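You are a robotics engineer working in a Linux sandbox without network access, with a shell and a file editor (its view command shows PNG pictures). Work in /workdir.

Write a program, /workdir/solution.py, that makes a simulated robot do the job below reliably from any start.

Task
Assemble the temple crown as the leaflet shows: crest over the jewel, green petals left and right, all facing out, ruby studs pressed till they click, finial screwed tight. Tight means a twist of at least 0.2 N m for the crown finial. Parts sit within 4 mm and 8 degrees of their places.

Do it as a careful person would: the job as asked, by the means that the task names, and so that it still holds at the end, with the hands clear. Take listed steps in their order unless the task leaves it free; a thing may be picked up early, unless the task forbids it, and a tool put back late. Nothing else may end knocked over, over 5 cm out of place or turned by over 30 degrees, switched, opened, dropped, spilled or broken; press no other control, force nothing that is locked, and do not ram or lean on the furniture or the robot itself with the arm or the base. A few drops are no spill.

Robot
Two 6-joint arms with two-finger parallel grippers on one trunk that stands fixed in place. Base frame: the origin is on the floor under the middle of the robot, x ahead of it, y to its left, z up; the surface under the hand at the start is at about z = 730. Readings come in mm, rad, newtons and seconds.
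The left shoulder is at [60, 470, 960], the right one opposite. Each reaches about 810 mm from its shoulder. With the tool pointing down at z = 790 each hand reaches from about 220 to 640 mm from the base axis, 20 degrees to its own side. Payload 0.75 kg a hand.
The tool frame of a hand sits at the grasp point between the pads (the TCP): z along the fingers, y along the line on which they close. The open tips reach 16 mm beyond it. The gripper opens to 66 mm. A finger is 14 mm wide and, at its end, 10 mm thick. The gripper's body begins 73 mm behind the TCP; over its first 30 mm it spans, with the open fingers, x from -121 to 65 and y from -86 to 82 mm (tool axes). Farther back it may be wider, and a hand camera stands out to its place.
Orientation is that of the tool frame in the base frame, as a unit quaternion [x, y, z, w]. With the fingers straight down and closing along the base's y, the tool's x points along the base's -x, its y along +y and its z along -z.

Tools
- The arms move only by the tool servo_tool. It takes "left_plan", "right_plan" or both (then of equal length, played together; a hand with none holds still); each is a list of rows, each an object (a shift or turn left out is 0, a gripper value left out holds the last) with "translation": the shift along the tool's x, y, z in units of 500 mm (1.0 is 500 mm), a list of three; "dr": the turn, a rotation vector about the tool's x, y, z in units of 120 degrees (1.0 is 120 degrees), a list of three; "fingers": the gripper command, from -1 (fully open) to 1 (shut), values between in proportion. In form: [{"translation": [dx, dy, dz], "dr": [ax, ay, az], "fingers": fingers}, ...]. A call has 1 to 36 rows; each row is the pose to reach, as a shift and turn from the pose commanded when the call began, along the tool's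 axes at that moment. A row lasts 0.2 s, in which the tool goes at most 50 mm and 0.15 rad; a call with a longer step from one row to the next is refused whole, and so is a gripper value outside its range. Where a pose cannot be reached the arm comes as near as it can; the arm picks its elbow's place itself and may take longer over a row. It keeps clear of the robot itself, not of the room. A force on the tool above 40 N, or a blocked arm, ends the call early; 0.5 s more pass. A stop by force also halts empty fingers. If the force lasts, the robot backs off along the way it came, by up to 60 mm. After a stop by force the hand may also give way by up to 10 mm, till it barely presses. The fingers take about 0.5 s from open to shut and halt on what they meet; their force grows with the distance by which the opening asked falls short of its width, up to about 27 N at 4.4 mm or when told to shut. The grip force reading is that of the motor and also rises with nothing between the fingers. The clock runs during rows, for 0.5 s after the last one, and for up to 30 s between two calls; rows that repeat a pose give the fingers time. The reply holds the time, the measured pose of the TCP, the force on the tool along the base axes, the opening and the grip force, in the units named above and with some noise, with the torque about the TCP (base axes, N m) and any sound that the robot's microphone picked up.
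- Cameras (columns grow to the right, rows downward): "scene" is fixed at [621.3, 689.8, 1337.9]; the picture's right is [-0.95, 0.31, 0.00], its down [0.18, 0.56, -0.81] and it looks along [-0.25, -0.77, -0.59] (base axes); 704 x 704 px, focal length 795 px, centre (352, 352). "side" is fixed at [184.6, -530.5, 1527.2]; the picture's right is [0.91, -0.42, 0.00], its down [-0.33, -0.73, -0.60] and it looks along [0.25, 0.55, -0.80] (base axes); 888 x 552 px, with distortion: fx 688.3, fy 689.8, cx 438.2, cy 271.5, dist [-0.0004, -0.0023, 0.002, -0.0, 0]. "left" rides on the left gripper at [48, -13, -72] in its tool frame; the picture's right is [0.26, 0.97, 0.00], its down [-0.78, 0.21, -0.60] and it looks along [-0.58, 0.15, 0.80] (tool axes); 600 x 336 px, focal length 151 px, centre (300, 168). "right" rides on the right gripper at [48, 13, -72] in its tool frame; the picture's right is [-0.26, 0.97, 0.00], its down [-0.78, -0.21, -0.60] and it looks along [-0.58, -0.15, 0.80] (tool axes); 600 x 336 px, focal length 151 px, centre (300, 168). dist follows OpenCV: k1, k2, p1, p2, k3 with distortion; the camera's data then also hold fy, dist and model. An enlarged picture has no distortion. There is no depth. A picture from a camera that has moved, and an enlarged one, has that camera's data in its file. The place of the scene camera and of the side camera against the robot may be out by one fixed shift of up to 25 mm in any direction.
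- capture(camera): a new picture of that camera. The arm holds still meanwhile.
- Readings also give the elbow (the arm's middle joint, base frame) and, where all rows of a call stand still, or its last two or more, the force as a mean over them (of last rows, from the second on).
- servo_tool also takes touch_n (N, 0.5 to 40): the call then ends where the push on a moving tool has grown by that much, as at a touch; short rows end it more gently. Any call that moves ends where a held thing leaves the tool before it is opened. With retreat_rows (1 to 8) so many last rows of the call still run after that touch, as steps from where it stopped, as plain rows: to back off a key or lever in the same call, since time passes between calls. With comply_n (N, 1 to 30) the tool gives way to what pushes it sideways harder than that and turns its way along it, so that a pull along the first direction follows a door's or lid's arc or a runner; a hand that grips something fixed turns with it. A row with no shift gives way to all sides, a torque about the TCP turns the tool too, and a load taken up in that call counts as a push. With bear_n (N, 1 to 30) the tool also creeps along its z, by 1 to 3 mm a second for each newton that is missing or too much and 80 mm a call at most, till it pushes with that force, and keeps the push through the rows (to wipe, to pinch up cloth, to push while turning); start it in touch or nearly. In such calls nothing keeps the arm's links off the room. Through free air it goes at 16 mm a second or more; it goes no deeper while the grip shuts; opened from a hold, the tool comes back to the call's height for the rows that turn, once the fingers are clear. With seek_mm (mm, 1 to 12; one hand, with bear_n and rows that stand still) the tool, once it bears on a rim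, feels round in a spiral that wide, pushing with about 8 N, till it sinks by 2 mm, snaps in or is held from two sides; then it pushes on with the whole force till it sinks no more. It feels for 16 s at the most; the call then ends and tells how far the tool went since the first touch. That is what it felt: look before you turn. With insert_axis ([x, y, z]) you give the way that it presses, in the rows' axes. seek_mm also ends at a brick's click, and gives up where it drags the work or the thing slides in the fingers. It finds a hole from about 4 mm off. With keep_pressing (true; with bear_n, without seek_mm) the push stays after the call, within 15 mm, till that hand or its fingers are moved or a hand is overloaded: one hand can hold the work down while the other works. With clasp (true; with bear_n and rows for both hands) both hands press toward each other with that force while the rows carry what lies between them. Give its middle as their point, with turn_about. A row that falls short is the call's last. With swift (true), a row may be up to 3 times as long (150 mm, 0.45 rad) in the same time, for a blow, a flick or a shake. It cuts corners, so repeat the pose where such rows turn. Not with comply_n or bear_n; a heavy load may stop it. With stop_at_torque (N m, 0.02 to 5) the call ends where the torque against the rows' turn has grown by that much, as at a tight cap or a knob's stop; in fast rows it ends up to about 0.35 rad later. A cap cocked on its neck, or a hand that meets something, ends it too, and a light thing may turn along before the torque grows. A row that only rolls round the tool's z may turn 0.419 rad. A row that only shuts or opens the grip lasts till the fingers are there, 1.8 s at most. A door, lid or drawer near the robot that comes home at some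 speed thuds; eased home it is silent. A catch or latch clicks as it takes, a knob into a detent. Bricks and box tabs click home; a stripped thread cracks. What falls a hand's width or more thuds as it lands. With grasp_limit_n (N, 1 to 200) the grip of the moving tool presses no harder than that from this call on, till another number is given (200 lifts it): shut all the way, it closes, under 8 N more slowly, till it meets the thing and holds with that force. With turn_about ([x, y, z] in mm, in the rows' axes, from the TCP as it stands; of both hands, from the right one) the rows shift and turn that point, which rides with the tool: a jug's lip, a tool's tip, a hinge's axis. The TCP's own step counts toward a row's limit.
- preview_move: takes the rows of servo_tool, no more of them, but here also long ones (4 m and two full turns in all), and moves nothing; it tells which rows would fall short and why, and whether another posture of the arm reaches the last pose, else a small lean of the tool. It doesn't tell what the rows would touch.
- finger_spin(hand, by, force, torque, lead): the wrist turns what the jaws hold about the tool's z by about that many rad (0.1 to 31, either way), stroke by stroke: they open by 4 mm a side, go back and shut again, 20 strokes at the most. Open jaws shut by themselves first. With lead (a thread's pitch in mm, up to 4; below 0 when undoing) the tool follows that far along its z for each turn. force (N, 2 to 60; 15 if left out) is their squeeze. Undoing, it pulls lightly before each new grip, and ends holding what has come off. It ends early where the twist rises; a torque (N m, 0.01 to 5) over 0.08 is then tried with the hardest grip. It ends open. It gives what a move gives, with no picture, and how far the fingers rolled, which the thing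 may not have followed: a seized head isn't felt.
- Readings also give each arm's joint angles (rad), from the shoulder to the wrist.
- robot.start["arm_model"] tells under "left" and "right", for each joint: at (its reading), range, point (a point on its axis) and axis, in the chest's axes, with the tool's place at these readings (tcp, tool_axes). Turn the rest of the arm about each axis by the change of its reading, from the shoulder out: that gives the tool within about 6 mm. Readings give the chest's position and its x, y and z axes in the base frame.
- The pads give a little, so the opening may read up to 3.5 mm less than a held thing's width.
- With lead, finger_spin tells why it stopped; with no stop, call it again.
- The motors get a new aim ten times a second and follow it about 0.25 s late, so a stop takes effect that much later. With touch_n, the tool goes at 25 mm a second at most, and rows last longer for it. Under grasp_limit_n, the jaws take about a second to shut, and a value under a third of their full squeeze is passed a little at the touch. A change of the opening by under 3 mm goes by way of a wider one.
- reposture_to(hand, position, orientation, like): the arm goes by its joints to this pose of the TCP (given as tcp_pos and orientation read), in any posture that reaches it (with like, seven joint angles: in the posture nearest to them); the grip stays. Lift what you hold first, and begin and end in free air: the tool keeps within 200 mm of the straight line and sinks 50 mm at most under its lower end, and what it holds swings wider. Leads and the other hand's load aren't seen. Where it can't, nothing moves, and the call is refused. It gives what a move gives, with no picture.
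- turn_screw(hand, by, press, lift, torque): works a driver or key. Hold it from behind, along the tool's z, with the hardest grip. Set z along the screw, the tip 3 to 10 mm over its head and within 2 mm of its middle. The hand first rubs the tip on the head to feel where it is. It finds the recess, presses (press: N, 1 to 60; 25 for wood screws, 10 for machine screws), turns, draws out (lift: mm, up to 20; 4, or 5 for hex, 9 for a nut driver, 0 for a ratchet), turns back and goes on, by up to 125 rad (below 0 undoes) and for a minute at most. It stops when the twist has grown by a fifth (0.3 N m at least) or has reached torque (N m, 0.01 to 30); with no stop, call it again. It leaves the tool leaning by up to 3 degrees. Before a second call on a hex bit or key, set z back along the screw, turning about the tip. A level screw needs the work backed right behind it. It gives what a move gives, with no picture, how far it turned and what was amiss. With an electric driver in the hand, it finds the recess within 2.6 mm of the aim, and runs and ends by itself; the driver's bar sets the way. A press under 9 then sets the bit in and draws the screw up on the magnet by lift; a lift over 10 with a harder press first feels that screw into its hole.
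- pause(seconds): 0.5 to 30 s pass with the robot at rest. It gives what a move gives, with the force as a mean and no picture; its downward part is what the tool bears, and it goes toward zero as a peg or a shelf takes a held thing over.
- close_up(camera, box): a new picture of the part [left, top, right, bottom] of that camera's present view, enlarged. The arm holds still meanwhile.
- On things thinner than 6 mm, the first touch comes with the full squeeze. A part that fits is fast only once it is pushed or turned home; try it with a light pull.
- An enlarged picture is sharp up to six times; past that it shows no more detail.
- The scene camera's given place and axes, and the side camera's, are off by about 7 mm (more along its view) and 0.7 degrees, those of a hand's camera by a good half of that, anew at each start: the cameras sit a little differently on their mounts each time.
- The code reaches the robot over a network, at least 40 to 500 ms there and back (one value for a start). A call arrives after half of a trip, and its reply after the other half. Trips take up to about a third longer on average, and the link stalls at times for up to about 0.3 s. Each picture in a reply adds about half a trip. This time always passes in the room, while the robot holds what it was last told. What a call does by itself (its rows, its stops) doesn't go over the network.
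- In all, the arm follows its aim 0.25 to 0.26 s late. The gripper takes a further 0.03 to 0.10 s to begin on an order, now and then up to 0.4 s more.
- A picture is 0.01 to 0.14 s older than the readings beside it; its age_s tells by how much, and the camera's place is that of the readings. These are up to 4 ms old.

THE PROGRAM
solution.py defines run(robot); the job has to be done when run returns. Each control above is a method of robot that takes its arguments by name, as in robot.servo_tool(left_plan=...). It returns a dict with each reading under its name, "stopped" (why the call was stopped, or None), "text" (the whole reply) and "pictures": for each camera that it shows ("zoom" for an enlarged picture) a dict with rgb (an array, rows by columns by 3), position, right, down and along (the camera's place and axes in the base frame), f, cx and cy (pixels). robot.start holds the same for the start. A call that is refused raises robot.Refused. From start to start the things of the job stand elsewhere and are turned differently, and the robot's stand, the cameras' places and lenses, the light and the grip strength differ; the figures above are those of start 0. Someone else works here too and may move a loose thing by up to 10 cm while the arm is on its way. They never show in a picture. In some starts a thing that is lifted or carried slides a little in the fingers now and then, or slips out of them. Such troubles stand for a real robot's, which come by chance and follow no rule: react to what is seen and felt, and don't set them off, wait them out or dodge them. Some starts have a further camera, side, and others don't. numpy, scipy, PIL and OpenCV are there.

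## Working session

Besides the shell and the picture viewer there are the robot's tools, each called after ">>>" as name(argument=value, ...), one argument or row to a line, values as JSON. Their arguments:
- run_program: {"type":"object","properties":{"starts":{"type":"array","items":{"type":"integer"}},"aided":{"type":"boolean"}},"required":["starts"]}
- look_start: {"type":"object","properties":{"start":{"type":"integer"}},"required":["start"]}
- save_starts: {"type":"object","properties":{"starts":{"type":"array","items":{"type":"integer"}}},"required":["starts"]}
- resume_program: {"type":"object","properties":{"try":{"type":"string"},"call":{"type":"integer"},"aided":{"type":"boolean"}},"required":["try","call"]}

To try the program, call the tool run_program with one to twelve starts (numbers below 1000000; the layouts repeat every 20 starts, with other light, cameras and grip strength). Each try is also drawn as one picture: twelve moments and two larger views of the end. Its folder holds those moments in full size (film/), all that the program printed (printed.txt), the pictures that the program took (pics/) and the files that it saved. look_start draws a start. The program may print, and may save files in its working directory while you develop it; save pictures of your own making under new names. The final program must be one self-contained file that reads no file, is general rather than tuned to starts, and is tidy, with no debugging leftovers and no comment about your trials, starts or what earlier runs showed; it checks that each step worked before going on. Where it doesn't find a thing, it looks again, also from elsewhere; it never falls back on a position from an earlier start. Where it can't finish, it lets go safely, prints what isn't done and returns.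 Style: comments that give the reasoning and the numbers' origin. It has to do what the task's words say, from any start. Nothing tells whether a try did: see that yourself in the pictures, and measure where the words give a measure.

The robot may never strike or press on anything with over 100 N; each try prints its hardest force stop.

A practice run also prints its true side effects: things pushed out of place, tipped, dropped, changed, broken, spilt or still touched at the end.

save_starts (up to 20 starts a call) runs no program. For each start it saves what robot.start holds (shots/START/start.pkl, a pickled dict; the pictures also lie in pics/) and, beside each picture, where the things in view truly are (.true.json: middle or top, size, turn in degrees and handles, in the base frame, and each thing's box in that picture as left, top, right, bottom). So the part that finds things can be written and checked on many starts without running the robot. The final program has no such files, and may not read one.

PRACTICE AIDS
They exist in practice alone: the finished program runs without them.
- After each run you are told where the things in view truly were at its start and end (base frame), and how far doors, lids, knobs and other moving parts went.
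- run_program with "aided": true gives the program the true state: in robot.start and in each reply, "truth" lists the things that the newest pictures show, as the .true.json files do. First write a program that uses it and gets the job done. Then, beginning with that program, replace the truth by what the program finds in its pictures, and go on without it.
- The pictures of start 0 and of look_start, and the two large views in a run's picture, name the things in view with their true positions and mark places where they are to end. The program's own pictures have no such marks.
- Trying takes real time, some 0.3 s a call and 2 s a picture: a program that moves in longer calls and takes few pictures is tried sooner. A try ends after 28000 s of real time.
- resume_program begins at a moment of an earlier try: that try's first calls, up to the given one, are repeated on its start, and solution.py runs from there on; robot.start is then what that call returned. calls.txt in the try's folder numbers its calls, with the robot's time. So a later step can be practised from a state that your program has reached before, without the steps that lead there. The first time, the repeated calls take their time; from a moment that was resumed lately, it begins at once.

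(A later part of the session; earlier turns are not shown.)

```bash
cd /workdir; cat src/f_arm.py
```

```text
# ---------------------------------------------------------------------------------------------
# The arms.  Link lengths and joint ranges are those of robot.start["arm_model"].
# ---------------------------------------------------------------------------------------------

UPPER_ARM, FOREARM, HAND = np.array([60.0, 0, 300]), 300.0, 199.7
# Joint angles that are used: inside the ranges, and away from a straight or folded elbow and from
# a straight wrist, where the arm follows badly.
LOWEST = np.array([-2.5, -0.65, 0.55, -2.6, 0.3, -2.9])
HIGHEST = np.array([2.5, 1.15, 2.5, 2.6, 2.1, 2.9])
# Friction lets each joint rest this far on either side of its aim (rad), as steps to and fro show.
PLAY = np.array([3, 11.5, 8, 1.5, 1.5, 4]) * 1e-3
STIFFNESS = np.array([100, 250, 200, 45, 80, 10]) * 1e3  # N mm for each rad that a joint is off its aim


def forward(q):
    """Tool poses in the shoulder's frame, for one or many sets of six joint angles."""
    q = np.moveaxis(np.asarray(q, float), -1, 0)
    upper = rz(q[0]) @ ry(q[1])
    fore = upper @ ry(q[2])
    hand = fore @ rz(q[3]) @ ry(q[4]) @ rz(q[5])
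    return pose(upper @ UPPER_ARM + fore[..., 2] * FOREARM + hand[..., 2] * HAND, hand)


def backward(T):
    """Joint angles with the elbow up; beyond the reach the elbow comes out straight."""
    wrist = T[..., :3, 3] - T[..., :3, 2] * HAND
    upper, crank = norm(UPPER_ARM), np.arctan2(UPPER_ARM[0], UPPER_ARM[2])
    bend = np.arccos(np.clip(((wrist ** 2).sum(-1) - upper ** 2 - FOREARM ** 2) / (2 * upper * FOREARM), -1, 1))
    waist = np.arctan2(wrist[..., 1], wrist[..., 0])
    shoulder = (np.arctan2(np.hypot(wrist[..., 0], wrist[..., 1]), wrist[..., 2]) - crank
                - np.arctan2(FOREARM * np.sin(bend), upper + FOREARM * np.cos(bend)))
    M = ry(-shoulder - bend - crank) @ rz(-waist) @ T[..., :3, :3]
    return np.stack([waist, shoulder, bend + crank, np.arctan2(M[..., 1, 2], M[..., 0, 2]),
                     np.arccos(np.clip(M[..., 2, 2], -1, 1)), np.arctan2(M[..., 2, 1], -M[..., 2, 0])], -1)


def slack(q):
    """How far the joints stay inside the angles that are used (rad); below 0 outside them."""
    return np.minimum(q - LOWEST, HIGHEST - q).min(-1)


class Arm:
    """One arm with its hand camera.  Poses are true ones, in the tray frame; joint angles are as read."""

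    # How far the joints' zeros (6), the shoulder's frame (6) and the camera's mount (6) may be off.
    DOUBT = np.r_[0.01, 0.01, 0.02, 0.05, 0.05, 0.05, [15] * 3, [0.01] * 3, [4] * 3, [0.007] * 3]

    def __init__(self, robot, side, tray):
        self.robot, self.side = robot, side
        self.shoulder = np.add(robot.start["chest position"], robot.start["arm_model"][side]["point"][1])
        self.root = inv(tray) @ pose(self.shoulder)
        self.errors, self.sightings, self.nudge = np.zeros(18), [], np.eye(4)
        self.opening = 66.0
        self.take(robot.start)
        # A picture tells the tool's pose too, by its camera's; the two readings differ by a fixed shift.
        self.whole = View(robot.start["pictures"][side])
        told = self.whole.told
        self.mount = pose([48.35, 12.8 if side == "right" else -12.8, -72.4], forward(self.q)[:3, :3].T @ told[:3, :3])
        self.bias = forward(self.q)[:3, 3] - (told @ inv(self.mount))[:3, 3]
        self.resume()

    # --- readings and the calibrated model ---

    def read(self, name):
        return self.reply[f"{self.side}_{name}"]

    def take(self, reply):
        self.reply = reply
        self.q = backward(pose(self.read("tcp_pos") - self.shoulder,
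                               Rotation.from_quat(self.read("orientation")).as_matrix()))

    @property
    def width(self):
        return self.read("gripper_width")

    @property
    def tool(self):
        return self.tool_at(self.q)

    T = tool  # as the carrier of what it holds

    @property
    def lens(self):
        """The camera's pose in the tool frame."""
        return self.mount @ small(self.errors[12:])

    def tool_at(self, q):
        return self.nudge @ self.root @ small(self.errors[6:12]) @ forward(q + self.errors[:6])

    def joints_for(self, T):
        return backward(inv(self.nudge @ self.root @ small(self.errors[6:12])) @ T) - self.errors[:6]

    def learn(self, view, information):
        """Fits the arm's errors to all views of the tray so far, of which this is the newest."""
        # What the model can't follow: about 0.3 mm and 0.1 degrees at the tool.
        lever = np.eye(6)
        lever[:3, 3:] = np.cross(self.tool[:3, 3], np.eye(3)).T
        rest = lever @ np.linalg.inv(belief(0.3, 0.1)) @ lever.T
        weight = np.linalg.inv(np.linalg.inv(information) + rest)
        self.sightings.append((self.q, inv(view.T), np.linalg.cholesky(weight).T))
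        q, tray, roots = (np.array(column) for column in zip(*self.sightings))

        def misfit(e):
            return gap(np.eye(4), self.root @ small(e[6:12]) @ forward(q + e[:6]) @ self.mount @ small(e[12:]) @ tray)

        def residuals(e):
            r = (roots @ misfit(e)[..., None])[..., 0]
            r /= (1 + (r ** 2).sum(1, keepdims=True) / 25) ** 0.25  # one bad fit mustn't spoil the rest
            return np.r_[r.ravel(), e / self.DOUBT]

        self.errors = least_squares(residuals, self.errors, x_scale=self.DOUBT, method="lm").x
        # That rest holds for poses near this one, so it is made up for until the next view.
        self.nudge = small(-rest @ weight @ misfit(self.errors)[-1])

    # --- pictures ---

    def picture(self, at=None, zoom=1):
        """A view from the hand camera, enlarged about the point `at`."""
        whole = self.whole.at(self.tool @ self.lens)
        half = whole.size / zoom / 2
        middle = whole.size / 2 if at is None else np.clip(whole.project(at), half, whole.size - half)
        reply = self.robot.close_up(camera=self.side, box=np.r_[middle - half, middle + half].tolist())
        view = View(reply["pictures"]["zoom"])
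        self.q = backward(shifted(view.told @ inv(self.mount), self.bias))
        view.T = self.tool @ self.lens
        return view

    def fingers(self):
        return [(self, shape, self.tool @ pose(side * self.width / 2 * Y)) for side, shape in FINGERS.items()]

    def links(self, q):
        """The poses of the upper arm and of the forearm."""
        upper = self.root @ pose(R=rz(q[..., 0]) @ ry(q[..., 1]))
        return upper, upper @ pose(UPPER_ARM, ry(q[..., 2]))

    def body(self, q):
        return [(self, HAND_BODY, self.tool_at(q))] + [(self, LINK, T) for T in self.links(q)]

    # --- moves ---

    def resume(self):
        """Takes up the robot's own aim, after the robot has set that by itself."""
        self.aim = self.goal = self.q
        self.sag, self.edge = np.zeros(6), np.zeros(6)

    def send(self, aims, **options):
        """Plays these aims for the joints, a row each; a row that would be too long is split."""
        aims = np.vstack([self.aim, aims])
        d = gap(forward(aims[:-1]), forward(aims[1:]))
        counts = np.maximum(np.linalg.norm(d[:, :3], axis=1) / 45, np.linalg.norm(d[:, 3:], axis=1) / 0.14) + 1
        aims = np.vstack([np.linspace(a, b, int(n) + 1)[1:] for a, b, n in zip(aims, aims[1:], counts)])
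        for first in range(0, len(aims), 36):
            part = aims[first:first + 36]
            steps = gap(np.eye(4), inv(forward(self.aim)) @ forward(part))
            plan = [{"translation": (s[:3] / 500).tolist(), "dr": (s[3:] / (120 * DEG)).tolist(),
                     "fingers": float(np.clip(1 - self.opening / 33, -1, 1))} for s in steps]
            self.take(self.robot.servo_tool(**{self.side + "_plan": plan}, **options))
            self.aim = part[-1]
            if self.reply["stopped"]:
                self.resume()
                return False
        return True

    def follow(self, goals, opening=None, **options):
        """Leads the joints through the goals, and makes up for sag and friction."""
        aims = []
        for goal in np.clip(goals, LOWEST - 0.1, HIGHEST + 0.05):
            self.edge = np.where(np.abs(goal - self.goal) > 1e-4, np.sign(goal - self.goal), self.edge)
            self.goal = goal
            aims.append(goal + self.sag + PLAY * self.edge)
        if opening is not None:
            self.opening = opening
        return self.send(aims, **options)

    def swing(self, corners, step=35.0, **options):
        """Goes through these joint angles, straight in joint space, and eases off at both ends."""
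        corners = np.array([self.goal] + list(corners))
        fine = np.vstack([np.linspace(a, b, 30) for a, b in zip(corners, corners[1:])])
        T = forward(fine)
        d = gap(T[:-1], T[1:])
        # A row may go 50 mm and turn 0.15 rad; the rest is left for the change of friction.
        cost = np.maximum(np.linalg.norm(d[:, :3], axis=1) / step, np.linalg.norm(d[:, 3:], axis=1) / 0.115)
        way = np.r_[0, np.cumsum(cost + 1e-9)]
        count = int(way[-1]) + 2
        at = np.interp(np.arange(1, count + 1), [0, 1, count - 1, count], [0, 0.5, count - 1.5, count - 1])
        goals = np.array([np.interp(at / (count - 1) * way[-1], way, column) for column in fine.T]).T
        return self.follow(goals, **options)

    def glide(self, T, step=10.0, rest=0, **options):
        """Goes straight to the pose T, at so many mm a row, and rests there for some rows."""
        start = self.tool_at(self.goal)
        d = gap(start, T)
        count = int(max(norm(d[:3]) / step, norm(d[3:]) / 0.1)) + 1
        along = np.minimum(np.arange(1, count + rest + 1) / count, 1)
        return self.follow([self.joints_for(between(start, T, t)) for t in along], **options)

    def grip(self, opening, **options):
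        """Sets the fingers; the second row gives them time."""
        return self.follow([self.goal] * 2, opening, **options)

    def miss(self, T, point=(0, 0, 0)):
        """Where a point that rides with the tool is, from where it would be at the pose T."""
        return apply(self.tool, point) - apply(T, point)

    def levers(self, point):
        """How a point that rides with the tool moves with each joint (3 x 6, mm a rad)."""
        moved = self.tool_at(self.q + 1e-4 * np.eye(6)) @ np.r_[point, 1]
        return (moved[:, :3] - apply(self.tool, point)).T / 1e-4

    def steer(self, T, drop, point):
        """One step down the upright through the pose T, which also corrects the aim sideways."""
        level = shifted(T, self.miss(T, point)[2] * Z)
        here, goal = self.joints_for(level), self.joints_for(shifted(level, -drop * Z))
        error, miss = here - self.q, self.miss(T, point)[:2]
        # Each move strays by some 0.4 mm, so a small miss is only made up for in part.
        gain = np.interp(norm(miss), [0.5, 2], [0.5, 0.9])
        step = goal - here + gain * error
        # Turning a joint back across its play is unsure by mm.  So for a small error the stiff joints
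        # wait, and the two that swing the tool sideways at the wrist stand in for them.
        step[(step * self.edge < 0) & (np.abs(step) < [0.005, 0.015, 0.015, 0, 0, 0.012])] = 0
        levers = self.levers(point)[:2]
        wrist = levers[:, 3:5]
        step[3:5] -= np.linalg.solve(wrist.T @ wrist + 30 ** 2 * np.eye(2), wrist.T @ (gain * miss + levers @ step))
        edge = np.where(step != 0, np.sign(step), self.edge)
        aim = self.aim + step + PLAY * (edge - self.edge)
        self.goal, self.sag, self.edge = goal, aim - goal - PLAY * edge, edge
        if not self.send(np.linspace(self.aim, aim, int(drop / 8) + 2)[1:]):
            raise Trouble(f"the {self.side} hand was stopped on its way down")

    def descend(self, T, height, within, point=TIP):
        """Goes down through free air until that point is so high over where it is at the pose T, and
        no more than `within` aside.  The arm repeats to half a mm as long as it keeps going one way."""
        spare = 3
        for _ in range(25):
            miss = self.miss(T, point)
            left = miss[2] - height
            if left > 0.4 + within / 2:
                self.steer(T, min(left, max(0.6 * left, 2.5 * within)), point)
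            elif norm(miss[:2]) > within and spare:
                self.steer(T, 0, point)
                spare -= 1
            else:
                return

    def lift(self, height, step=15.0):
        """Raises the tool by so many mm as read, which may take a higher aim than that."""
        top = self.tool[2, 3] + height
        for _ in range(3):
            if top - self.tool[2, 3] > 2.5:
                self.glide(shifted(self.tool_at(self.goal), (top - self.tool[2, 3]) * Z), step)

    def press(self, force, point):
        """Bears down on what stops that point, with about so many N, at 2 N more a row.

        A lower aim would push sideways as well, since the arm is softer in some ways than in others;
        so each joint's aim is moved by what its share of this force bends it."""
        bend = -self.levers(point)[2] / STIFFNESS
        rest = self.goal + self.sag + PLAY * np.sign(bend)
        now = np.clip((self.aim - rest) @ (STIFFNESS * bend) / (bend @ (STIFFNESS * bend)), 0, force)
        self.edge = np.sign(bend)
        return self.send(rest + np.outer(np.linspace(now, force, int((force - now) / 2) + 2)[1:], bend))
```

```bash
cd /workdir; cat src/h_plan.py src/i_room.py
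```

```text
# ---------------------------------------------------------------------------------------------
# Room to move.  Hands come to the work straight from above, so a map of heights tells it all.
# ---------------------------------------------------------------------------------------------

class Relief:
    """The heights of all that stands about, a pixel to the mm."""

    CORNER, SIZE = np.array([-330, -560]), np.array([800, 1220])

    def __init__(self, pieces, ground=None):
        """pieces: (corners, planes) of convex pieces that stand on another relief or on the table."""
        height = np.full(self.SIZE, TABLE, np.float32) if ground is None else ground.height.copy()
        for corners, planes in pieces:
            low = np.clip(corners.min(0)[:2] - self.CORNER, 0, self.SIZE).astype(int)
            high = np.clip(corners.max(0)[:2] - self.CORNER + 2, 0, self.SIZE).astype(int)
            area = np.s_[low[0]:high[0], low[1]:high[1]]
            xy = np.moveaxis(np.mgrid[area], 0, -1) + self.CORNER
            bottom, top = passage(planes, np.dstack([xy, 0 * xy[..., 0]]), Z)
            height[area] = np.maximum(height[area], np.where(bottom < top, top, TABLE))
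        self.height, self.grown = height, {}

    def widened(self, margin):
        if margin not in self.grown:
            disc = cv2.getStructuringElement(cv2.MORPH_ELLIPSE, (2 * margin + 1,) * 2)
            self.grown[margin] = cv2.dilate(np.ceil(self.height).astype(np.int16), disc).ravel()
        return self.grown[margin]

    def rise(self, T, points, margins):
        """How far the points at each of the poses T must rise to be clear by each sideways margin."""
        P = T[:, :3, :3].astype(np.float32) @ points.T.astype(np.float32) + T[:, :3, 3:].astype(np.float32)
        i, j = (np.clip(P[:, k] - self.CORNER[k] + 0.5, 0, self.SIZE[k] - 1).astype(np.int32) for k in (0, 1))
        cells = i * self.SIZE[1] + j
        return np.array([(self.widened(margin)[cells] - P[:, 2]).max(1) for margin in margins])

    def squeeze(self, T, width):
        """The cost of having the hand at the poses T: 0 with 6 mm around the fingers, inf where it hits."""
        fingers = self.rise(T, finger_points(width), (1, 2, 3, 4, 6)) < 0
        body = self.rise(T, HAND_BODY.points, (4, 6, 8, 11, 15)) < -6
        return np.array([np.inf, 8, 4, 2, 1, 0])[(fingers & body).sum(0)]


class Passage:
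    """Tells where an arm is free to travel, with its fingers so far open and the points of its load."""

    # On its way the arm strays by up to a cm sideways and sags by up to 15 mm.  The narrower
    # margins do only near the ends of a route.
    ASIDE, BELOW = (15, 8, 4, 2), np.array([22, 12, 6, 2])

    def __init__(self, arm, relief, width, loads):
        self.arm, self.relief = arm, relief
        self.points = np.vstack([finger_points(width)[::3], HAND_BODY.points] + loads)

    def headroom(self, T):
        """How far the hand must rise from the pose T to travel freely."""
        return self.relief.rise(T[None], self.points, self.ASIDE[:1])[0, 0] + self.BELOW[0] + 1

    def grade(self, q):
        """How many of the margins hand and forearm keep at these joint angles."""
        rise = np.maximum(self.relief.rise(self.arm.tool_at(q), self.points, self.ASIDE),
                          self.relief.rise(self.arm.links(q)[1], LINK.points, self.ASIDE))
        return (rise < -self.BELOW[:, None]).sum(0)

    def route(self, start, goal):
        """The joint angles at the corners of a free route, found among random ones near the straight one."""
        ends = np.array([start, goal])
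        spots, grades = self.arm.tool_at(ends)[:, :3, 3], self.grade(ends)

        def free(q):
            near = np.linalg.norm(self.arm.tool_at(q)[:, None, :3, 3] - spots, axis=-1) < 50
            return self.grade(q) >= np.where(near, grades, len(self.ASIDE)).min(1)

        def length(step):
            return np.linalg.norm(step * [500, 500, 400, 250, 250, 150], axis=-1)

        rng = np.random.default_rng(0)
        along = np.clip(rng.uniform(-0.3, 1.3, (400, 1)), 0, 1)
        aside = rng.normal(size=(400, 6)) * [0.15, 0.3, 0.3, 0.3, 0.3, 0.2] * rng.uniform(0, 1.3, (400, 1))
        nodes = np.clip(start + along * (goal - start) + aside, LOWEST, HIGHEST)
        nodes = np.vstack([ends, nodes[free(nodes)]])
        cost = length(nodes[:, None] - nodes) + 30
        # Only the legs of the shortest route are checked; a blocked one is struck out.
        for _ in range(1500):
            lengths, before = dijkstra(cost, indices=1, return_predecessors=True)
            if np.isinf(lengths[0]):
                break
            route = [0]
            while route[-1] != 1:
                route.append(before[route[-1]])
            for i, j in zip(route, route[1:]):
                if not free(np.linspace(nodes[i], nodes[j], int(cost[i, j] / 6))).all():
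                    cost[i, j] = cost[j, i] = np.inf
                    break
            else:
                return nodes[route[1:]]
        raise Trouble(f"there is no free way for the {self.arm.side} arm")


def placed_pieces(shape, T):
    return [(apply(T, corners), planes @ inv(T)) for corners, planes in zip(shape.pieces, shape.planes)]


def furniture(tray):
    """The mat, the racks, the slanted leaflet beyond them, and the robot's own platform."""
    pieces = [box((MAT[0] - 6, MAT[1] + 6), (MAT[2] - 6, MAT[3] + 6), (TABLE, 0)),
              np.vstack([box((268, 470), (-400, 400), [TABLE]), box((418, 470), (-400, 400), [240])]),
              apply(inv(tray), box((-100, 175), (-700, 700), (700, 808)))]
    pieces += [box((x - hx, x + hx), (y - hy, y + hy), (0, height)) for x, y, hx, hy, height in RACKS]
    return Relief([(corners, np.unique(ConvexHull(corners).equations.round(4), axis=0)) for corners in pieces])


def opening_for(width, spare):
    return np.minimum(width + spare, 66.0)


TAKING, LEAVING = 14.0, 7.0  # how much wider than a part the fingers open to take and to leave it


class Access:
    """The cheapest yaw in which each arm can hold a part by each of its grips at a place.

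    cost and turn have a row for each arm and a column for each grip."""

    def __init__(self, arms, relief, kind, place, spare):
        self.place = place
        T = place.T @ kind.turns[None] @ kind.grips[:, None]
        tilt = np.arccos(np.clip(-T[..., 2, 2], -1, 1))
        # The joints need room where the part sits, and where it has come clear.
        lifted = shifted(T, (place.depth + 30) * Z)
        room = np.array([np.minimum(slack(arm.joints_for(T)), slack(arm.joints_for(lifted))) for arm in arms])
        usable = (room > 0) & (tilt < 53 * DEG)
        cost = np.full(tilt.shape, np.inf)
        for width in np.unique(kind.widths):
            these = usable.any(0) & (kind.widths == width)[:, None]
            if these.any():
                cost[these] = relief.squeeze(T[these], opening_for(width, spare))
        cost = cost + (tilt / (45 * DEG)) ** 2 + 3 * ramp(room, 0.3, 0) ** 2 - 0.3 * np.minimum(room, 0.8)
        cost[~usable] = np.inf
        self.cost, self.turn = cost.min(-1), cost.argmin(-1)


def best_carry(source, target):
    """The cheapest (cost, arm's index, grip's index) that serves at both places."""
    cost = source.cost + target.cost
    return (cost.min(),) + np.unravel_index(cost.argmin(), cost.shape)
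# ---------------------------------------------------------------------------------------------
# The room as the program knows it: cameras, arms and things, and moves through the free air
# ---------------------------------------------------------------------------------------------

class Room:
    def __init__(self, robot):
        self.robot = robot
        scene, fit = find_tray(View(robot.start["pictures"]["scene"]))
        if fit.share < 0.25:
            raise Trouble("the tray isn't in sight")
        seen = scene.told @ inv(scene.T)
        tray = pose([seen[0, 3], seen[1, 3], MAT_HEIGHT], rz(rotvec(seen[:3, :3])[2]))
        self.furniture, self.last_relief = furniture(tray), (None, None)
        self.arms = [Arm(robot, side, tray) for side in ("left", "right")]
        self.base = Thing(BASE, Place(None, pose()))
        self.things = [self.base]
        self.cameras = {"scene": scene}
        if "side" in robot.start["pictures"]:
            side = View(robot.start["pictures"]["side"])
            self.cameras["side"] = side.at(inv(tray) @ side.told)
        self.rests = {arm: self.resting_place(arm) for arm in self.arms}

    def other(self, arm):
        return self.arms[arm is self.arms[0]]

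    def held_by(self, arm):
        return [thing for thing in self.things if thing.place.on is arm]

    def relief(self, *but):
        standing = [(t.shape, t.T) for t in self.things if t not in but and not isinstance(t.place.on, Arm)]
        key = b"".join(T.tobytes() for _, T in standing)
        if key != self.last_relief[0]:
            self.last_relief = key, Relief([piece for one in standing for piece in placed_pieces(*one)], self.furniture)
        return self.last_relief[1]

    # --- moves ---

    def passage(self, arm, opening=None):
        loads = [apply(thing.place.seat, thing.shape.points[::3]) for thing in self.held_by(arm)]
        return Passage(arm, self.relief(), max(arm.width, opening or 0), loads)

    def clear_height(self, arm, T, least, opening=None):
        """The height over the pose T from which the hand can travel, or as near to it as the arm reaches."""
        heights = np.linspace(0, max(self.passage(arm, opening).headroom(T), least), 30)
        room = slack(arm.joints_for(shifted(T, np.outer(heights, Z))))
        return heights[np.cumprod(room >= min(room[0], 0) - 0.02).sum() - 1]

    def rise(self, arm, least=0.0):
        arm.lift(self.clear_height(arm, arm.tool, least))

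    def travel(self, arm, q, opening=None):
        """Takes the hand over all that stands about, to these joint angles."""
        if not arm.swing(self.passage(arm, opening).route(arm.goal, q), opening=opening):
            raise Trouble(f"the {arm.side} arm was stopped on its way")

    def hover(self, arm, T, least, opening=None):
        """Brings the hand over the pose T, the other arm having made way."""
        self.park(self.other(arm))
        self.travel(arm, arm.joints_for(shifted(T, self.clear_height(arm, T, least, opening) * Z)), opening)

    def resting_place(self, arm):
        """Joint angles off to the arm's side at which it hides least of the tray from the fixed cameras."""
        outward = 1 if arm.side == "left" else -1
        spots = np.vstack([box(range(-100, 240, 60), range(-300, 480, 60), [20]),
                           box(range(-60, 61, 30), range(-60, 61, 30), (40, 100, 160))])

        def hidden(q):
            return sum(np.any([shape.hides(T, view.eye, spots) for _, shape, T in arm.body(q)], 0).sum()
                       for view in self.cameras.values()) + 20 * abs(q[0])

        return min((np.array([outward * waist, shoulder, elbow, 0, 1.4, 0]) for waist in (0.1, 0.5, 0.9, 1.3)
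                    for shoulder, elbow in ((-0.45, 1.8), (0.1, 1.35))), key=hidden)

    def park(self, arm):
        if np.abs(arm.goal - self.rests[arm]).max() > 0.1:
            self.travel(arm, self.rests[arm])

    # --- pictures ---

    def solids(self, seer=None):
        solids = [(thing, thing.shape, thing.T) for thing in self.things]
        for arm in self.arms:
            solids += arm.fingers() + (arm.body(arm.q) if arm is not seer else [])
        return solids

    def look(self, arm, at=None, zoom=1):
        view = arm.picture(at, zoom)
        view.solids = self.solids(arm)
        return view

    def look_close(self, arm, at, radius):
        """The hand camera's picture of all within this radius of a point."""
        distance = norm(at - (arm.tool @ arm.lens)[:3, 3])
        return self.look(arm, at, np.clip(arm.whole.size[1] / 2 * distance / radius / arm.whole.f, 1, 6))

    def watch(self, name, at=None, radius=None):
        """A fixed camera's picture, of all within a radius of a point if these are given."""
        whole = self.cameras[name]
        half = middle = whole.size / 2
        if at is not None:
            half = half * np.clip(radius * whole.f / norm(at - whole.eye) / half.min(), 1 / 6, 1)
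            middle = np.clip(whole.project(at), half, whole.size - half)
        reply = self.robot.close_up(camera=name, box=np.r_[middle - half, middle + half].tolist())
        view = View(reply["pictures"]["zoom"], whole.T)
        view.solids = self.solids()
        return view

    def watchers(self, at, radius, but=()):
        """Close-ups from those fixed cameras that have a free view of some of this region."""
        spots = at + radius * box(*[(-0.4, 0.4)] * 3)
        names = []
        for name, whole in self.cameras.items():
            whole.solids = self.solids()
            if whole.shows(spots, but).sum() >= 3:
                names.append(name)
        return [self.watch(name, at, radius) for name in names]

    # --- calibration ---

    def calibrate(self):
        """Each arm looks at the tray from several sides; the fixed cameras' places are set right, too."""
        rng = np.random.default_rng(1)
        views = []
        for arm, aside in zip(self.arms, ([60, 200, 10], [60, -130, 20])):
            self.park(self.other(arm))
            for attempt in range(12):
                done = len(arm.sightings)
                at = np.array(aside if attempt % 2 else [30, 0, 30], float)
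                self.travel(arm, self.lookout(arm, at, rng))
                # The readings are up to 6 degrees off at first, and good to a degree after three views.
                doubt = np.arange(-12, 13, 2) if done < 1 else np.arange(-6, 7, 2) if done < 3 else [0]
                whole = self.look(arm)
                cameras = [turned(whole.T, DEG * np.array(w), arm.tool[:3, 3]) for w in itertools.product(doubt, repeat=3)]
                found, _ = search_tray(whole, np.array(cameras), True)
                views = [found, self.look(arm, at, 2.5).at(found.T)]
                fit = fit_outline(views, lambda eye: tray_outline(eye, True), pose(), [4, 3, 2, 2], belief(30, 10), [self.base])
                if fit.share > 0.5 and fit.hits > 120:
                    arm.learn(found.at(inv(fit.T) @ found.T), fit.information)
                if len(arm.sightings) == 5:
                    break
            else:
                raise Trouble(f"the {arm.side} hand's camera doesn't make out the tray")
        self.park(self.arms[1])
        for name, whole in list(self.cameras.items()):
            cameras = np.array([shifted(whole.T, d) for d in box(*[range(-40, 41, 5)] * 2, [-20, 0, 20])])
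            found, _ = search_tray(self.watch(name), cameras, True)
            self.cameras[name] = whole.at(found.T)
            views = [found, self.watch(name, np.array([60.0, -60, 20]), 170)]
            fit = fit_outline(views, lambda eye: tray_outline(eye, True), pose(), [4, 3, 2, 2], belief(30, 10), [self.base])
            self.cameras[name] = whole.at(inv(fit.T) @ found.T)
            if fit.share < 0.5 or fit.hits < 120:
                del self.cameras[name]

    def lookout(self, arm, at, rng):
        """Joint angles for a view of a point from a random side, with the hand well over everything."""
        toward = at - arm.root[:3, 3]
        for _ in range(5000):
            yaw, lean, roll = rng.uniform([-50, -40, -130], [50, 0, 130]) * DEG
            R = rz(np.arctan2(toward[1], toward[0]) + yaw) @ ry(lean) @ rz(roll) @ np.diag([-1.0, 1, -1])
            camera = pose(R=R) @ arm.lens
            T = pose(at - camera[:3, 2] * rng.uniform(260, 340) - camera[:3, 3], R)
            if T[2, 3] > SPINDLE_TOP + 65 and slack(arm.joints_for(T)) > 0.1:
                return arm.joints_for(T)
        raise Trouble("there is no place to look from")

    def take_bearings(self, arm, at):
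        """Adds a view of the racks and the mat's border from where the hand is to the arm's calibration."""
        view, fit = fit_tray(self.look(arm, at, 1.5), [5, 3, 2, 2], prior=belief(5, 2))
        if fit.share > 0.5 and fit.hits > 30:
            arm.learn(view, fit.information)
```

```bash
cd /workdir; cat src/j_finder.py src/k_handling.py dev/x6.py dev/hooks.py dev/lib.py dev/mock.py dev/patch.py
```

```text
# ---------------------------------------------------------------------------------------------
# Finding and measuring things
# ---------------------------------------------------------------------------------------------

class Finder(Room):
    def with_riders(self, carrier):
        return [carrier] + [thing for thing in self.things if thing.rides_on(carrier)]

    def crown(self):
        return self.with_riders(self.base)

    def measure(self, things, views, prior, reaches=(6, 4, 3, 2)):
        """Fits things that move as one to the views; the pose is that of the first."""
        seats = [inv(things[0].T) @ thing.T for thing in things]

        def outline(eye):
            parts = []
            for thing, seat in zip(things, seats):
                E = placed(seat, thing.shape.outline(apply(inv(seat), eye)))
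                for other, other_seat in zip(things, seats):
                    if other is not thing:
                        E = E[~other.shape.hides(other_seat, eye, E[:, :3])]
                parts.append(E)
            return np.vstack(parts)

        return fit_outline(views, outline, things[0].T, reaches, prior, things)

    def measure_crown(self, views):
        """Follows the base, which slides on the mat, and the wide tier, which turns on the spindle."""
        for thing in self.crown():
            if thing.kind in (BASE, WIDE_TIER):
                prior = belief([3, 3, 0.1], [0.05, 0.05, 3]) if thing is self.base else belief([0.6, 0.6, 0.2], [0.1, 0.1, 5])
                fit = self.measure(self.with_riders(thing), views, prior, (9, 6, 4, 3, 2))
                if fit.share > 0.45:
                    thing.move(fit.T)

    def confirm(self, arm, thing):
        view = self.look_close(arm, thing.middle, 1.5 * thing.shape.radius + 10)
        self.note([view], thing)
        fit = self.measure([thing], [view], belief([3, 3, 0.5], [1, 1, 3]), (12, 8, 5, 3, 2))
        if fit.share > 0.45:
            thing.move(fit.T)
# ---------------------------------------------------------------------------------------------
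# Taking and putting
# ---------------------------------------------------------------------------------------------

# The fingers centre and square what they hold; it can slide, and swing about their closing line.
IN_HAND = belief([2, 0.6, 2], [1.5, 4, 1.5])
# Offsets of one try after the other at a mouth, which takes a part from about 1.5 mm off.
PECKS = np.vstack([np.zeros((2, 3)), 1.7 * heading(np.array([0, 180, 90, 270]) * DEG),
                   2.8 * heading(np.array([45, 225, 135, 315]) * DEG)])


class Handler(Finder):
    def take(self, arm, thing, index, turn):
        """Picks a thing up by the grip of this index, with the yaw `turn` among those that look the same."""
        kind, depth = thing.kind, thing.place.depth
        hold, width = kind.grips[index], kind.widths[index]
        thing.move(thing.T @ kind.turns[turn])
        self.hover(arm, thing.T @ hold, 45, float(opening_for(width, TAKING)))
        self.take_bearings(arm, thing.middle)
        self.confirm(arm, thing)
        top = apply(thing.T, thing.shape.points)[:, 2].max()
        arm.descend(thing.T @ hold, min(top - apply(thing.T @ hold, TIP)[2] + 10, 26), 3)
        self.confirm(arm, thing)
        T = thing.T @ hold
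        arm.descend(T, 0, 1.0)
        arm.grip(0)
        if not -4.5 < arm.width - width < 2:
            arm.grip(float(opening_for(max(width, arm.width), TAKING)))
            raise Trouble(f"the fingers didn't close on the {kind.name}")
        thing.place = Place(arm, small(gap(pose(), inv(arm.tool) @ T) * [1, 0, 1, 0, 1, 0]) @ inv(hold))
        arm.lift(depth + 10, 4)
        self.rise(arm)

    def line_up(self, arm, thing, place, turn):
        """Holds the thing just over its place and measures both; returns the tool's pose for sitting there."""
        def seated():
            return place.T @ thing.kind.turns[turn] @ inv(thing.place.seat)

        self.hover(arm, seated(), place.depth + 35)
        self.take_bearings(arm, place.T[:3, 3])
        arm.descend(seated(), place.depth + 13, 3)
        at = apply(thing.T, thing.shape.low[2] * Z)
        views = [self.look_close(arm, at, thing.shape.radius + 30)] + self.watchers(at, 70, [thing])
        self.note(views, thing)
        if place.on is not None:
            self.measure_crown(views)
        fit = self.measure([thing], views, belief_for(thing.T, IN_HAND, arm.tool @ pose(TIP - 4 * Z)))
        if fit.share > 0.45:
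            thing.move(fit.T)
        return seated()

    def sink(self, arm, seat, tip, height, stride):
        """Lowers the tool until the tip is so high over its seat; False if it is held up on the way."""
        held_up = 0
        while held_up < 3:
            before = arm.miss(seat, tip)[2]
            if before < height + 0.3:
                return True
            drop = np.clip(before - height + 0.5, 2, stride)
            arm.glide(shifted(arm.tool_at(arm.goal), -drop * Z), 3)
            fall = before - arm.miss(seat, tip)[2]
            held_up = held_up + drop - fall if fall < drop / 2 else 0
        return False

    def enter(self, arm, thing, seat, depth):
        """Feels the thing into a mouth that is so high over its seat."""
        tip = apply(thing.place.seat, thing.shape.low[2] * Z)
        for offset in PECKS:
            arm.descend(shifted(seat, offset), depth + 1.8, 0.6, tip)
            # On the mouth's chamfer it takes a few N to make the arm give way sideways.
            if not self.sink(arm, seat, tip, depth - 4, 2.5):
                arm.press(5, tip)
                self.mark("nudge", arm, seat, tip, 5)
            if arm.miss(seat, tip)[2] < depth - 3:
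                return tip
            arm.lift(12, 5)
        raise Trouble(f"the {thing.kind.name} doesn't go in")

    def put(self, arm, thing, place, turn):
        seat = self.line_up(arm, thing, place, turn)
        tip = self.enter(arm, thing, seat, place.depth)
        self.sink(arm, seat, tip, -1, 12)
        for force in np.arange(4, place.push + 1, 4):
            arm.press(force, tip)
            self.mark("press", arm, seat, tip, force)
            if "click" in arm.reply["text"]:
                break
        self.let_go(arm, thing, Place(place.on, place.seat @ thing.kind.turns[turn], place.depth))

    def let_go(self, arm, thing, place):
        goal = arm.tool_at(arm.goal)
        arm.glide(shifted(goal, (arm.tool[2, 3] - goal[2, 3] - 1) * Z), 3)
        thing.place = place
        arm.grip(float(opening_for(arm.width + 1, LEAVING)))
        arm.lift(20, 5)
        self.rise(arm, 25)
FIN={0:None,19:(207,221),1:(191,104),14:(142,85)}
def carry(J,kind,place,cands=None):
    best=None; cands=cands or [t for t in J.things if t.kind is kind and not t.rides_on(J.base)]
    for t in cands:
        rel=J.relief(t); a,b=Access(J.arms,rel,kind,t.place,TAKING),Access(J.arms,rel,kind,place,LEAVING); c=best_carry(a,b)
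        if best is None or c[0]<best[0]: best=(c[0],t,[(a,b)])
        if kind.name.endswith('petal') or kind is HALO:
            for p in PETAL_RACKS+[CREST_RACK]+[Place(J.base,slot(x),15,4) for x in range(0,360,45)]:
                if any(o is not t and norm(o.T[:3,3]-p.T[:3,3])<5 for o in J.things): continue
                for flip in (0,np.pi):
                    m=Access(J.arms,rel,kind,Place(p.on,p.seat@pose(R=rz(flip)),p.depth,4),TAKING)
                    cc=best_carry(a,m)[0]+best_carry(m,b)[0]+6
                    if cc<best[0]: best=(cc,t,[(a,m),(m,b)])
    cost,t,legs=best
    if not np.isfinite(cost): P('== NO PLAN',kind.name); return t
    for a,b in legs:
        c,i,g=best_carry(a,b); G=kind.grips[g]; A=J.arms[i]
        P('==',kind.name,t.T[:3,3],'->',b.place.T[:3,3],'LR'[i],round(c,1),'lean',round(np.arctan2(-G[2,0],-G[2,2])/DEG))
        J.take(A,t,g,a.turn[i,g]); J.put(A,t,b.place,b.turn[i,g])
        v=J.look_close(A,t.middle,t.shape.radius*1.5+15); J.note([v],t); J.measure([t],[v],belief(2,2))
        P('  truth',[(x['centre'],x['yaw'],x['tilt']) for x in ROBOT.last.get('truth',[]) if kind.name in x['name'] and norm(x['centre']-J.o-t.middle)<20],'model',t.middle+J.o,'base',J.base.T[:2,3],rotvec(J.base.T[:3,:3])[2]/DEG)
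    return t
def populate(J):
    J.things+=[Thing(k,p) for k,p in zip([RED_PETAL,RED_PETAL,GREEN_PETAL,RED_PETAL,RED_PETAL,GREEN_PETAL],PETAL_RACKS)]
    J.things+=[Thing(CREST,CREST_RACK),Thing(HALO,HALO_STAND)]+[Thing(STUD,p) for p in STUD_RACKS]
@guarded
def run(robot):
    robot=begin(robot); start=int(os.getcwd().split('start')[-1])
    tr={t['name']:t for t in robot.start['truth']}; o=np.array(tr['gold crest']['centre'])-[100,-160,46]
    J=Handler(robot); populate(J); J.o=o
    for k in (WIDE_TIER,ROUND_TIER,RING,SMALL_TIER):
        x=tr[k.name]; J.things.append(Thing(k,Place(None,pose(np.array(x['centre'])-o-k.shape.middle,rz((x['yaw']+30)*DEG)))))
    xy=FIN[start%20] or J.cameras['scene'].on_level([221,508],7)[:2]
    J.things.append(Thing(FINIAL,Place(None,pose([*xy,0]))))
    J.calibrate(); P('origin',o,J.cameras.keys()); checkpoint(J,'calibrated')
    b=J.base
    for k,a in [(CREST,180)]+[(RED_PETAL,a) for a in(45,135,315,225)]+[(GREEN_PETAL,90),(GREEN_PETAL,270)] if start<20 else []:
        carry(J,k,Place(b,slot(a),15,8)); checkpoint(J)
    w=carry(J,WIDE_TIER,Place(b,pose(36*Z),135,4)); checkpoint(J)
    for p in STUD_HOLES[:6 if start<20 else 2]: carry(J,STUD,Place(w,pose(p),7,32)); checkpoint(J)
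    for k,z in((ROUND_TIER,92),(RING,124),(SMALL_TIER,137)): carry(J,k,Place(b,pose(z*Z),171-z,4)); checkpoint(J)
    for A in J.arms: J.park(A)
    checkpoint(J)
def wrap_log(cls,name,after):
    f=getattr(cls,name)
    def g(s,*a,**k):
        ctx=after(s,a,None,True); r=f(s,*a,**k); after(s,a,r,ctx); return r
    setattr(cls,name,g)
def _measure(s,a,r,ctx):
    if ctx is True: return a[0][0].T.copy()
    g=gap(ctx,r.T); P('  fit',a[0][0].kind.name,len(a[1]),'v',r.hits,round(r.share,2),g[:3],g[3:]/DEG)
wrap_log(Finder,'measure',_measure)
def _settle(s,a,r,ctx):
    pt=a[3] if len(a)>3 else TIP
    if ctx is True: return (ROBOT.n,s.miss(a[0],pt))
    if a[2]<2: P('  descend',ctx[1],'->',s.miss(a[0],pt),'in',ROBOT.n-ctx[0],'turn',gap(a[0],s.tool)[3:]/DEG)
wrap_log(Arm,'descend',_settle)
def _sink(s,a,r,ctx):
    if ctx is True: return ROBOT.n
    P('  sink to',a[3],r,a[0].miss(a[1],a[2]),'in',ROBOT.n-ctx,'F',a[0].read('wrist_force'))
wrap_log(Handler,'sink',_sink)
def _grip(s,a,r,ctx):
    if ctx is True: return s.tool
    P('  grip',a[0],'w',s.width,'f',s.read('finger_force'),'moved',gap(ctx,s.tool)[:3])
wrap_log(Arm,'grip',_grip)
def note(s,views,thing):
    for i,v in enumerate(views):
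        v=copy.copy(v); v.things=[(t.kind.name,t.T) for t in [thing]+s.crown()]; v.solids=[(o.kind.name if isinstance(o,Thing) else o.side,None,T) for o,sh,T in v.solids]; dump(v,f'p{ROBOT.n:04d}_{i}_{thing.kind.name.replace(" ","")}.pkl')
Finder.note=note
def mark(s,what,arm,seat,tip,x): P('  ',what,x,arm.miss(seat,tip),'F',arm.read('wrist_force'),'w',arm.width)
Finder.mark=mark
TRACE=[]
_send=Arm.send
def send(s,aims,**o):
    q0=s.q.copy(); a0=s.aim.copy(); r=_send(s,aims,**o)
    TRACE.append(dict(n=ROBOT.n,t=ROBOT.clock,side=s.side,a0=a0,q0=q0,aims=np.array(aims),q=s.q.copy(),goal=s.goal.copy(),F=np.array(s.read('wrist_force')),M=np.array(s.read('moment')),w=s.width,ok=r,by=[sys._getframe(k).f_code.co_name for k in (1,2,3)]))
    with open('trace.pkl','ab') as h: pickle.dump(TRACE.pop(),h)
    return r
Arm.send=send
import time, pickle, os, sys, types
np.set_printoptions(precision=1, suppress=True, linewidth=200)
LOG=open('log.txt','w')
class Proxy:
    def __init__(s,robot,n=0): s._r=robot; s.n=n; s.start=robot.start; s.Refused=robot.Refused; s.last=robot.start; s.clock=0
    def __getattr__(s,k):
        f=getattr(s._r,k)
        def g(**a):
            r=f(**a); s.n+=1; s.last=r
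            if 'clock' in r: s.clock=r['clock']
            extra=[l for l in r['text'].split('\n') if l and not l.startswith(('clock','left_','right_','chest')) and 'joints allow' not in l and 'stops so far' not in l] if k not in('close_up','capture') else []
            if r.get('stopped') or extra: P('   !!',k,r.get('stopped'),extra)
            return r
        return g
ROBOT=None
def P(*a): print(f'[{ROBOT.n} {ROBOT.clock:.0f}]' if ROBOT else '',*a,file=LOG,flush=True)
class _P(pickle.Pickler):
    def persistent_id(s,o):
        if isinstance(o,Proxy): return ('robot',)
        if isinstance(o,(type,types.FunctionType)) and globals().get(o.__name__) is o: return ('global',o.__name__)
class _U(pickle.Unpickler):
    def persistent_load(s,i): return ROBOT if i[0]=='robot' else globals()[i[1]]
def dump(o,f):
    with open(f,'wb') as h: _P(h).dump(o)
def load(f):
    with open(f,'rb') as h: return _U(h).load()
def checkpoint(o,name=''):
    dump(o,f'ck_{ROBOT.n}.pkl'); P('checkpoint',ROBOT.n,name)
def guarded(f):
    def run(robot):
        import traceback
        try: f(robot)
        except Exception: P('CRASH',traceback.format_exc())
    return run
def begin(robot):
    global ROBOT
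    ROBOT=Proxy(robot); return ROBOT
def resumed(run,n):
    ROBOT.n=n; return load(f'/workdir/runs/{run}/ck_{n}.pkl')
def save(v,name): cv2.imwrite(name+'.png',v.rgb[...,::-1]); dump(v,name+'.pkl')
def truth(name,near=None):
    r=[t for t in ROBOT.last.get('truth',[]) if name in t['name']]
    return [(t['name'],t['centre'],t['yaw'],t['tilt']) for t in r]
def quick_calibrate(A,O,n_views=4):
    sg=-1 if A.side=='right' else 1
    rng=np.random.default_rng(0)
    O.swing([np.array([sg*0.3,-0.3,1.8,0,1.5,0])])
    for n in range(n_views):
        while True:
            tg=np.array([60,-130,20.]) if (sg<0 and n%2) else np.array([30,0,30.])
            d=tg-A.root[:3,3];az=np.arctan2(d[1],d[0])
            R=rz(az+rng.uniform(-50,50)*DEG)@ry(-rng.uniform(0,40)*DEG)@rz(rng.uniform(-130,130)*DEG*min(n,1))@np.diag([-1.,1,-1])
            cam=pose(R=R)@A.lens
            T=pose(tg-cam[:3,2]*rng.uniform(250,330)-cam[:3,3],R)
            q=A.joints_for(T)
            if slack(q)>0.1 and A.tool_at(np.linspace(A.q,q,20))[:,2,3].min()>min(215,A.tool[2,3]-3):break
        A.swing([q])
        v=A.picture()
        k=np.arange(-12,12.1,2)*DEG if n<1 else np.arange(-6,6.1,2)*DEG if n<3 else np.zeros(1)
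        cams=np.array([turned(v.T,np.array(w),A.tool[:3,3]) for w in itertools.product(k,k,k)])
        v2,f=search_tray(v,cams,True)
        z=A.picture(tg,2.5); z=z.at(v2.T@inv(v.T)@z.T)
        f=fit_outline([v2,z],lambda e:tray_outline(e,True),np.eye(4),[4,3,2,2],belief(30,10))
        A.learn(z.at(inv(f.T)@z.T),f.information)
def relook(A,at=None,zoom=1.5,bare=True):
    v=A.picture(at,zoom); v2,f=fit_tray(v,[5,3,2,2],bare,belief(5,2)); g=gap(A.tool,v2.T@inv(A.lens)); A.learn(v2,f.information); P('relook',f.hits,round(f.share,2),g[:3],g[3:]/DEG); return v2
def state(A,t,T=None):
    P(t,'tcp',A.tool[:3,3],'miss',A.miss(T) if T is not None else '','w',A.width,'grip',A.read('finger_force'),'F',A.read('wrist_force'),'M',A.read('moment'))
def setup(robot):
    fixed,fit=find_tray(View(robot.start['pictures']['scene']))
    tray=fixed.told@inv(fixed.T)
    tray=pose([tray[0,3],tray[1,3],745])
    arms={s:Arm(robot,s,tray) for s in ('left','right')}
    quick_calibrate(arms['left'],arms['right'],5); quick_calibrate(arms['right'],arms['left'],5)
    return fixed,arms['left'],arms['right']
def fixed_zoom(fixed,at,zoom=6,cam='scene'):
    half=fixed.size/zoom/2; m=np.clip(fixed.project(at),half,fixed.size-half)
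    return View(ROBOT.close_up(camera=cam,box=np.r_[m-half,m+half].tolist())['pictures']['zoom'],fixed.T)
def leaf_grasp(side,lean,h):
    R=leaning(side*np.pi/2,lean*DEG)
    return pose(h*Z-R[:,2]*13,R)
# kinematic stand-in for the robot, to catch Python errors: python3 dev/mock.py START
import pickle,sys,os,json,glob,numpy as np
S=int(sys.argv[1]); os.makedirs(f'/tmp/m_start{S}',exist_ok=True); os.chdir(f'/tmp/m_start{S}')
exec(compile(open('/workdir/solution.py').read(),'/workdir/solution.py','exec'))
class Mock:
    class Refused(Exception): pass
    def __init__(s):
        s.start=pickle.load(open(f'/workdir/shots/{S}/start.pkl','rb')); s.r={k:v for k,v in s.start.items() if k!='pictures'}; s.r['text']=''
        s.start['truth']=[t for f in glob.glob(f'/workdir/shots/{S}/pics/*.true.json') for t in json.load(open(f))['things']]
        s.T={h:pose(s.r[h+'_tcp_pos'],Rotation.from_quat(s.r[h+'_orientation']).as_matrix()) for h in('left','right')}
        s.mount={h:inv(s.T[h])@View(s.start['pictures'][h]).told for h in s.T}; s.cmd=dict(s.T)
    def servo_tool(s,left_plan=None,right_plan=None,**o):
        for h,p in(('left',left_plan),('right',right_plan)):
            if not p: continue
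            assert len(p)<=36; last=s.cmd[h]
            for row in p:
                T=s.cmd[h]@pose(np.array(row['translation'])*500,rot(np.array(row['dr'])*120*DEG)); g=gap(last,T); last=T
                assert norm(g[:3])<=50 and norm(g[3:])<=0.15,g
            s.cmd[h]=last; s.T[h]=T=last.copy(); s.r['clock']+=0.2*len(p)+0.7
            s.r[h+'_tcp_pos']=T[:3,3].tolist(); s.r[h+'_orientation']=Rotation.from_matrix(T[:3,:3]).as_quat().tolist(); s.r[h+'_gripper_width']=max(33*(1-p[-1]['fingers']),3)
        return dict(s.r)
    def close_up(s,camera,box):
        p=dict(s.start['pictures'][camera]); H,W=p['rgb'].shape[:2]; k=W/(box[2]-box[0])
        M=np.array([[k,0,-box[0]*k],[0,k,-box[1]*k]]); p['rgb']=cv2.warpAffine(p['rgb'],M,(W,H))
        p['f']*=k; p['cx']=(p['cx']-box[0])*k; p['cy']=(p['cy']-box[1])*k
        if camera in s.T:
            C=s.T[camera]@s.mount[camera]; p.update(position=C[:3,3],right=C[:3,0],down=C[:3,1],along=C[:3,2])
        return dict(pictures={'zoom':p},text='',stopped=None)
if len(sys.argv)>2: exec(sys.argv[2])
run(Mock())
_cal=Room.calibrate
def cal(s):
    try: _cal(s)
    except Trouble as e: print('trouble',e)
Room.calibrate=cal
Arm.learn=lambda *a: None
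Finder.note=lambda *a: None
_m=Finder.measure
def meas(s,things,*a,**k):
    f=_m(s,things,*a,**k); f.T=things[0].T; f.share=0.9; return f
Finder.measure=meas
_g=Arm.grip
def grp(s,o,**k):
    r=_g(s,o,**k)
    if o==0: s.reply[s.side+'_gripper_width']=ROBOT._r.r[s.side+'_gripper_width']=sys._getframe(1).f_locals.get('width',3)
    return r
Arm.grip=grp
```

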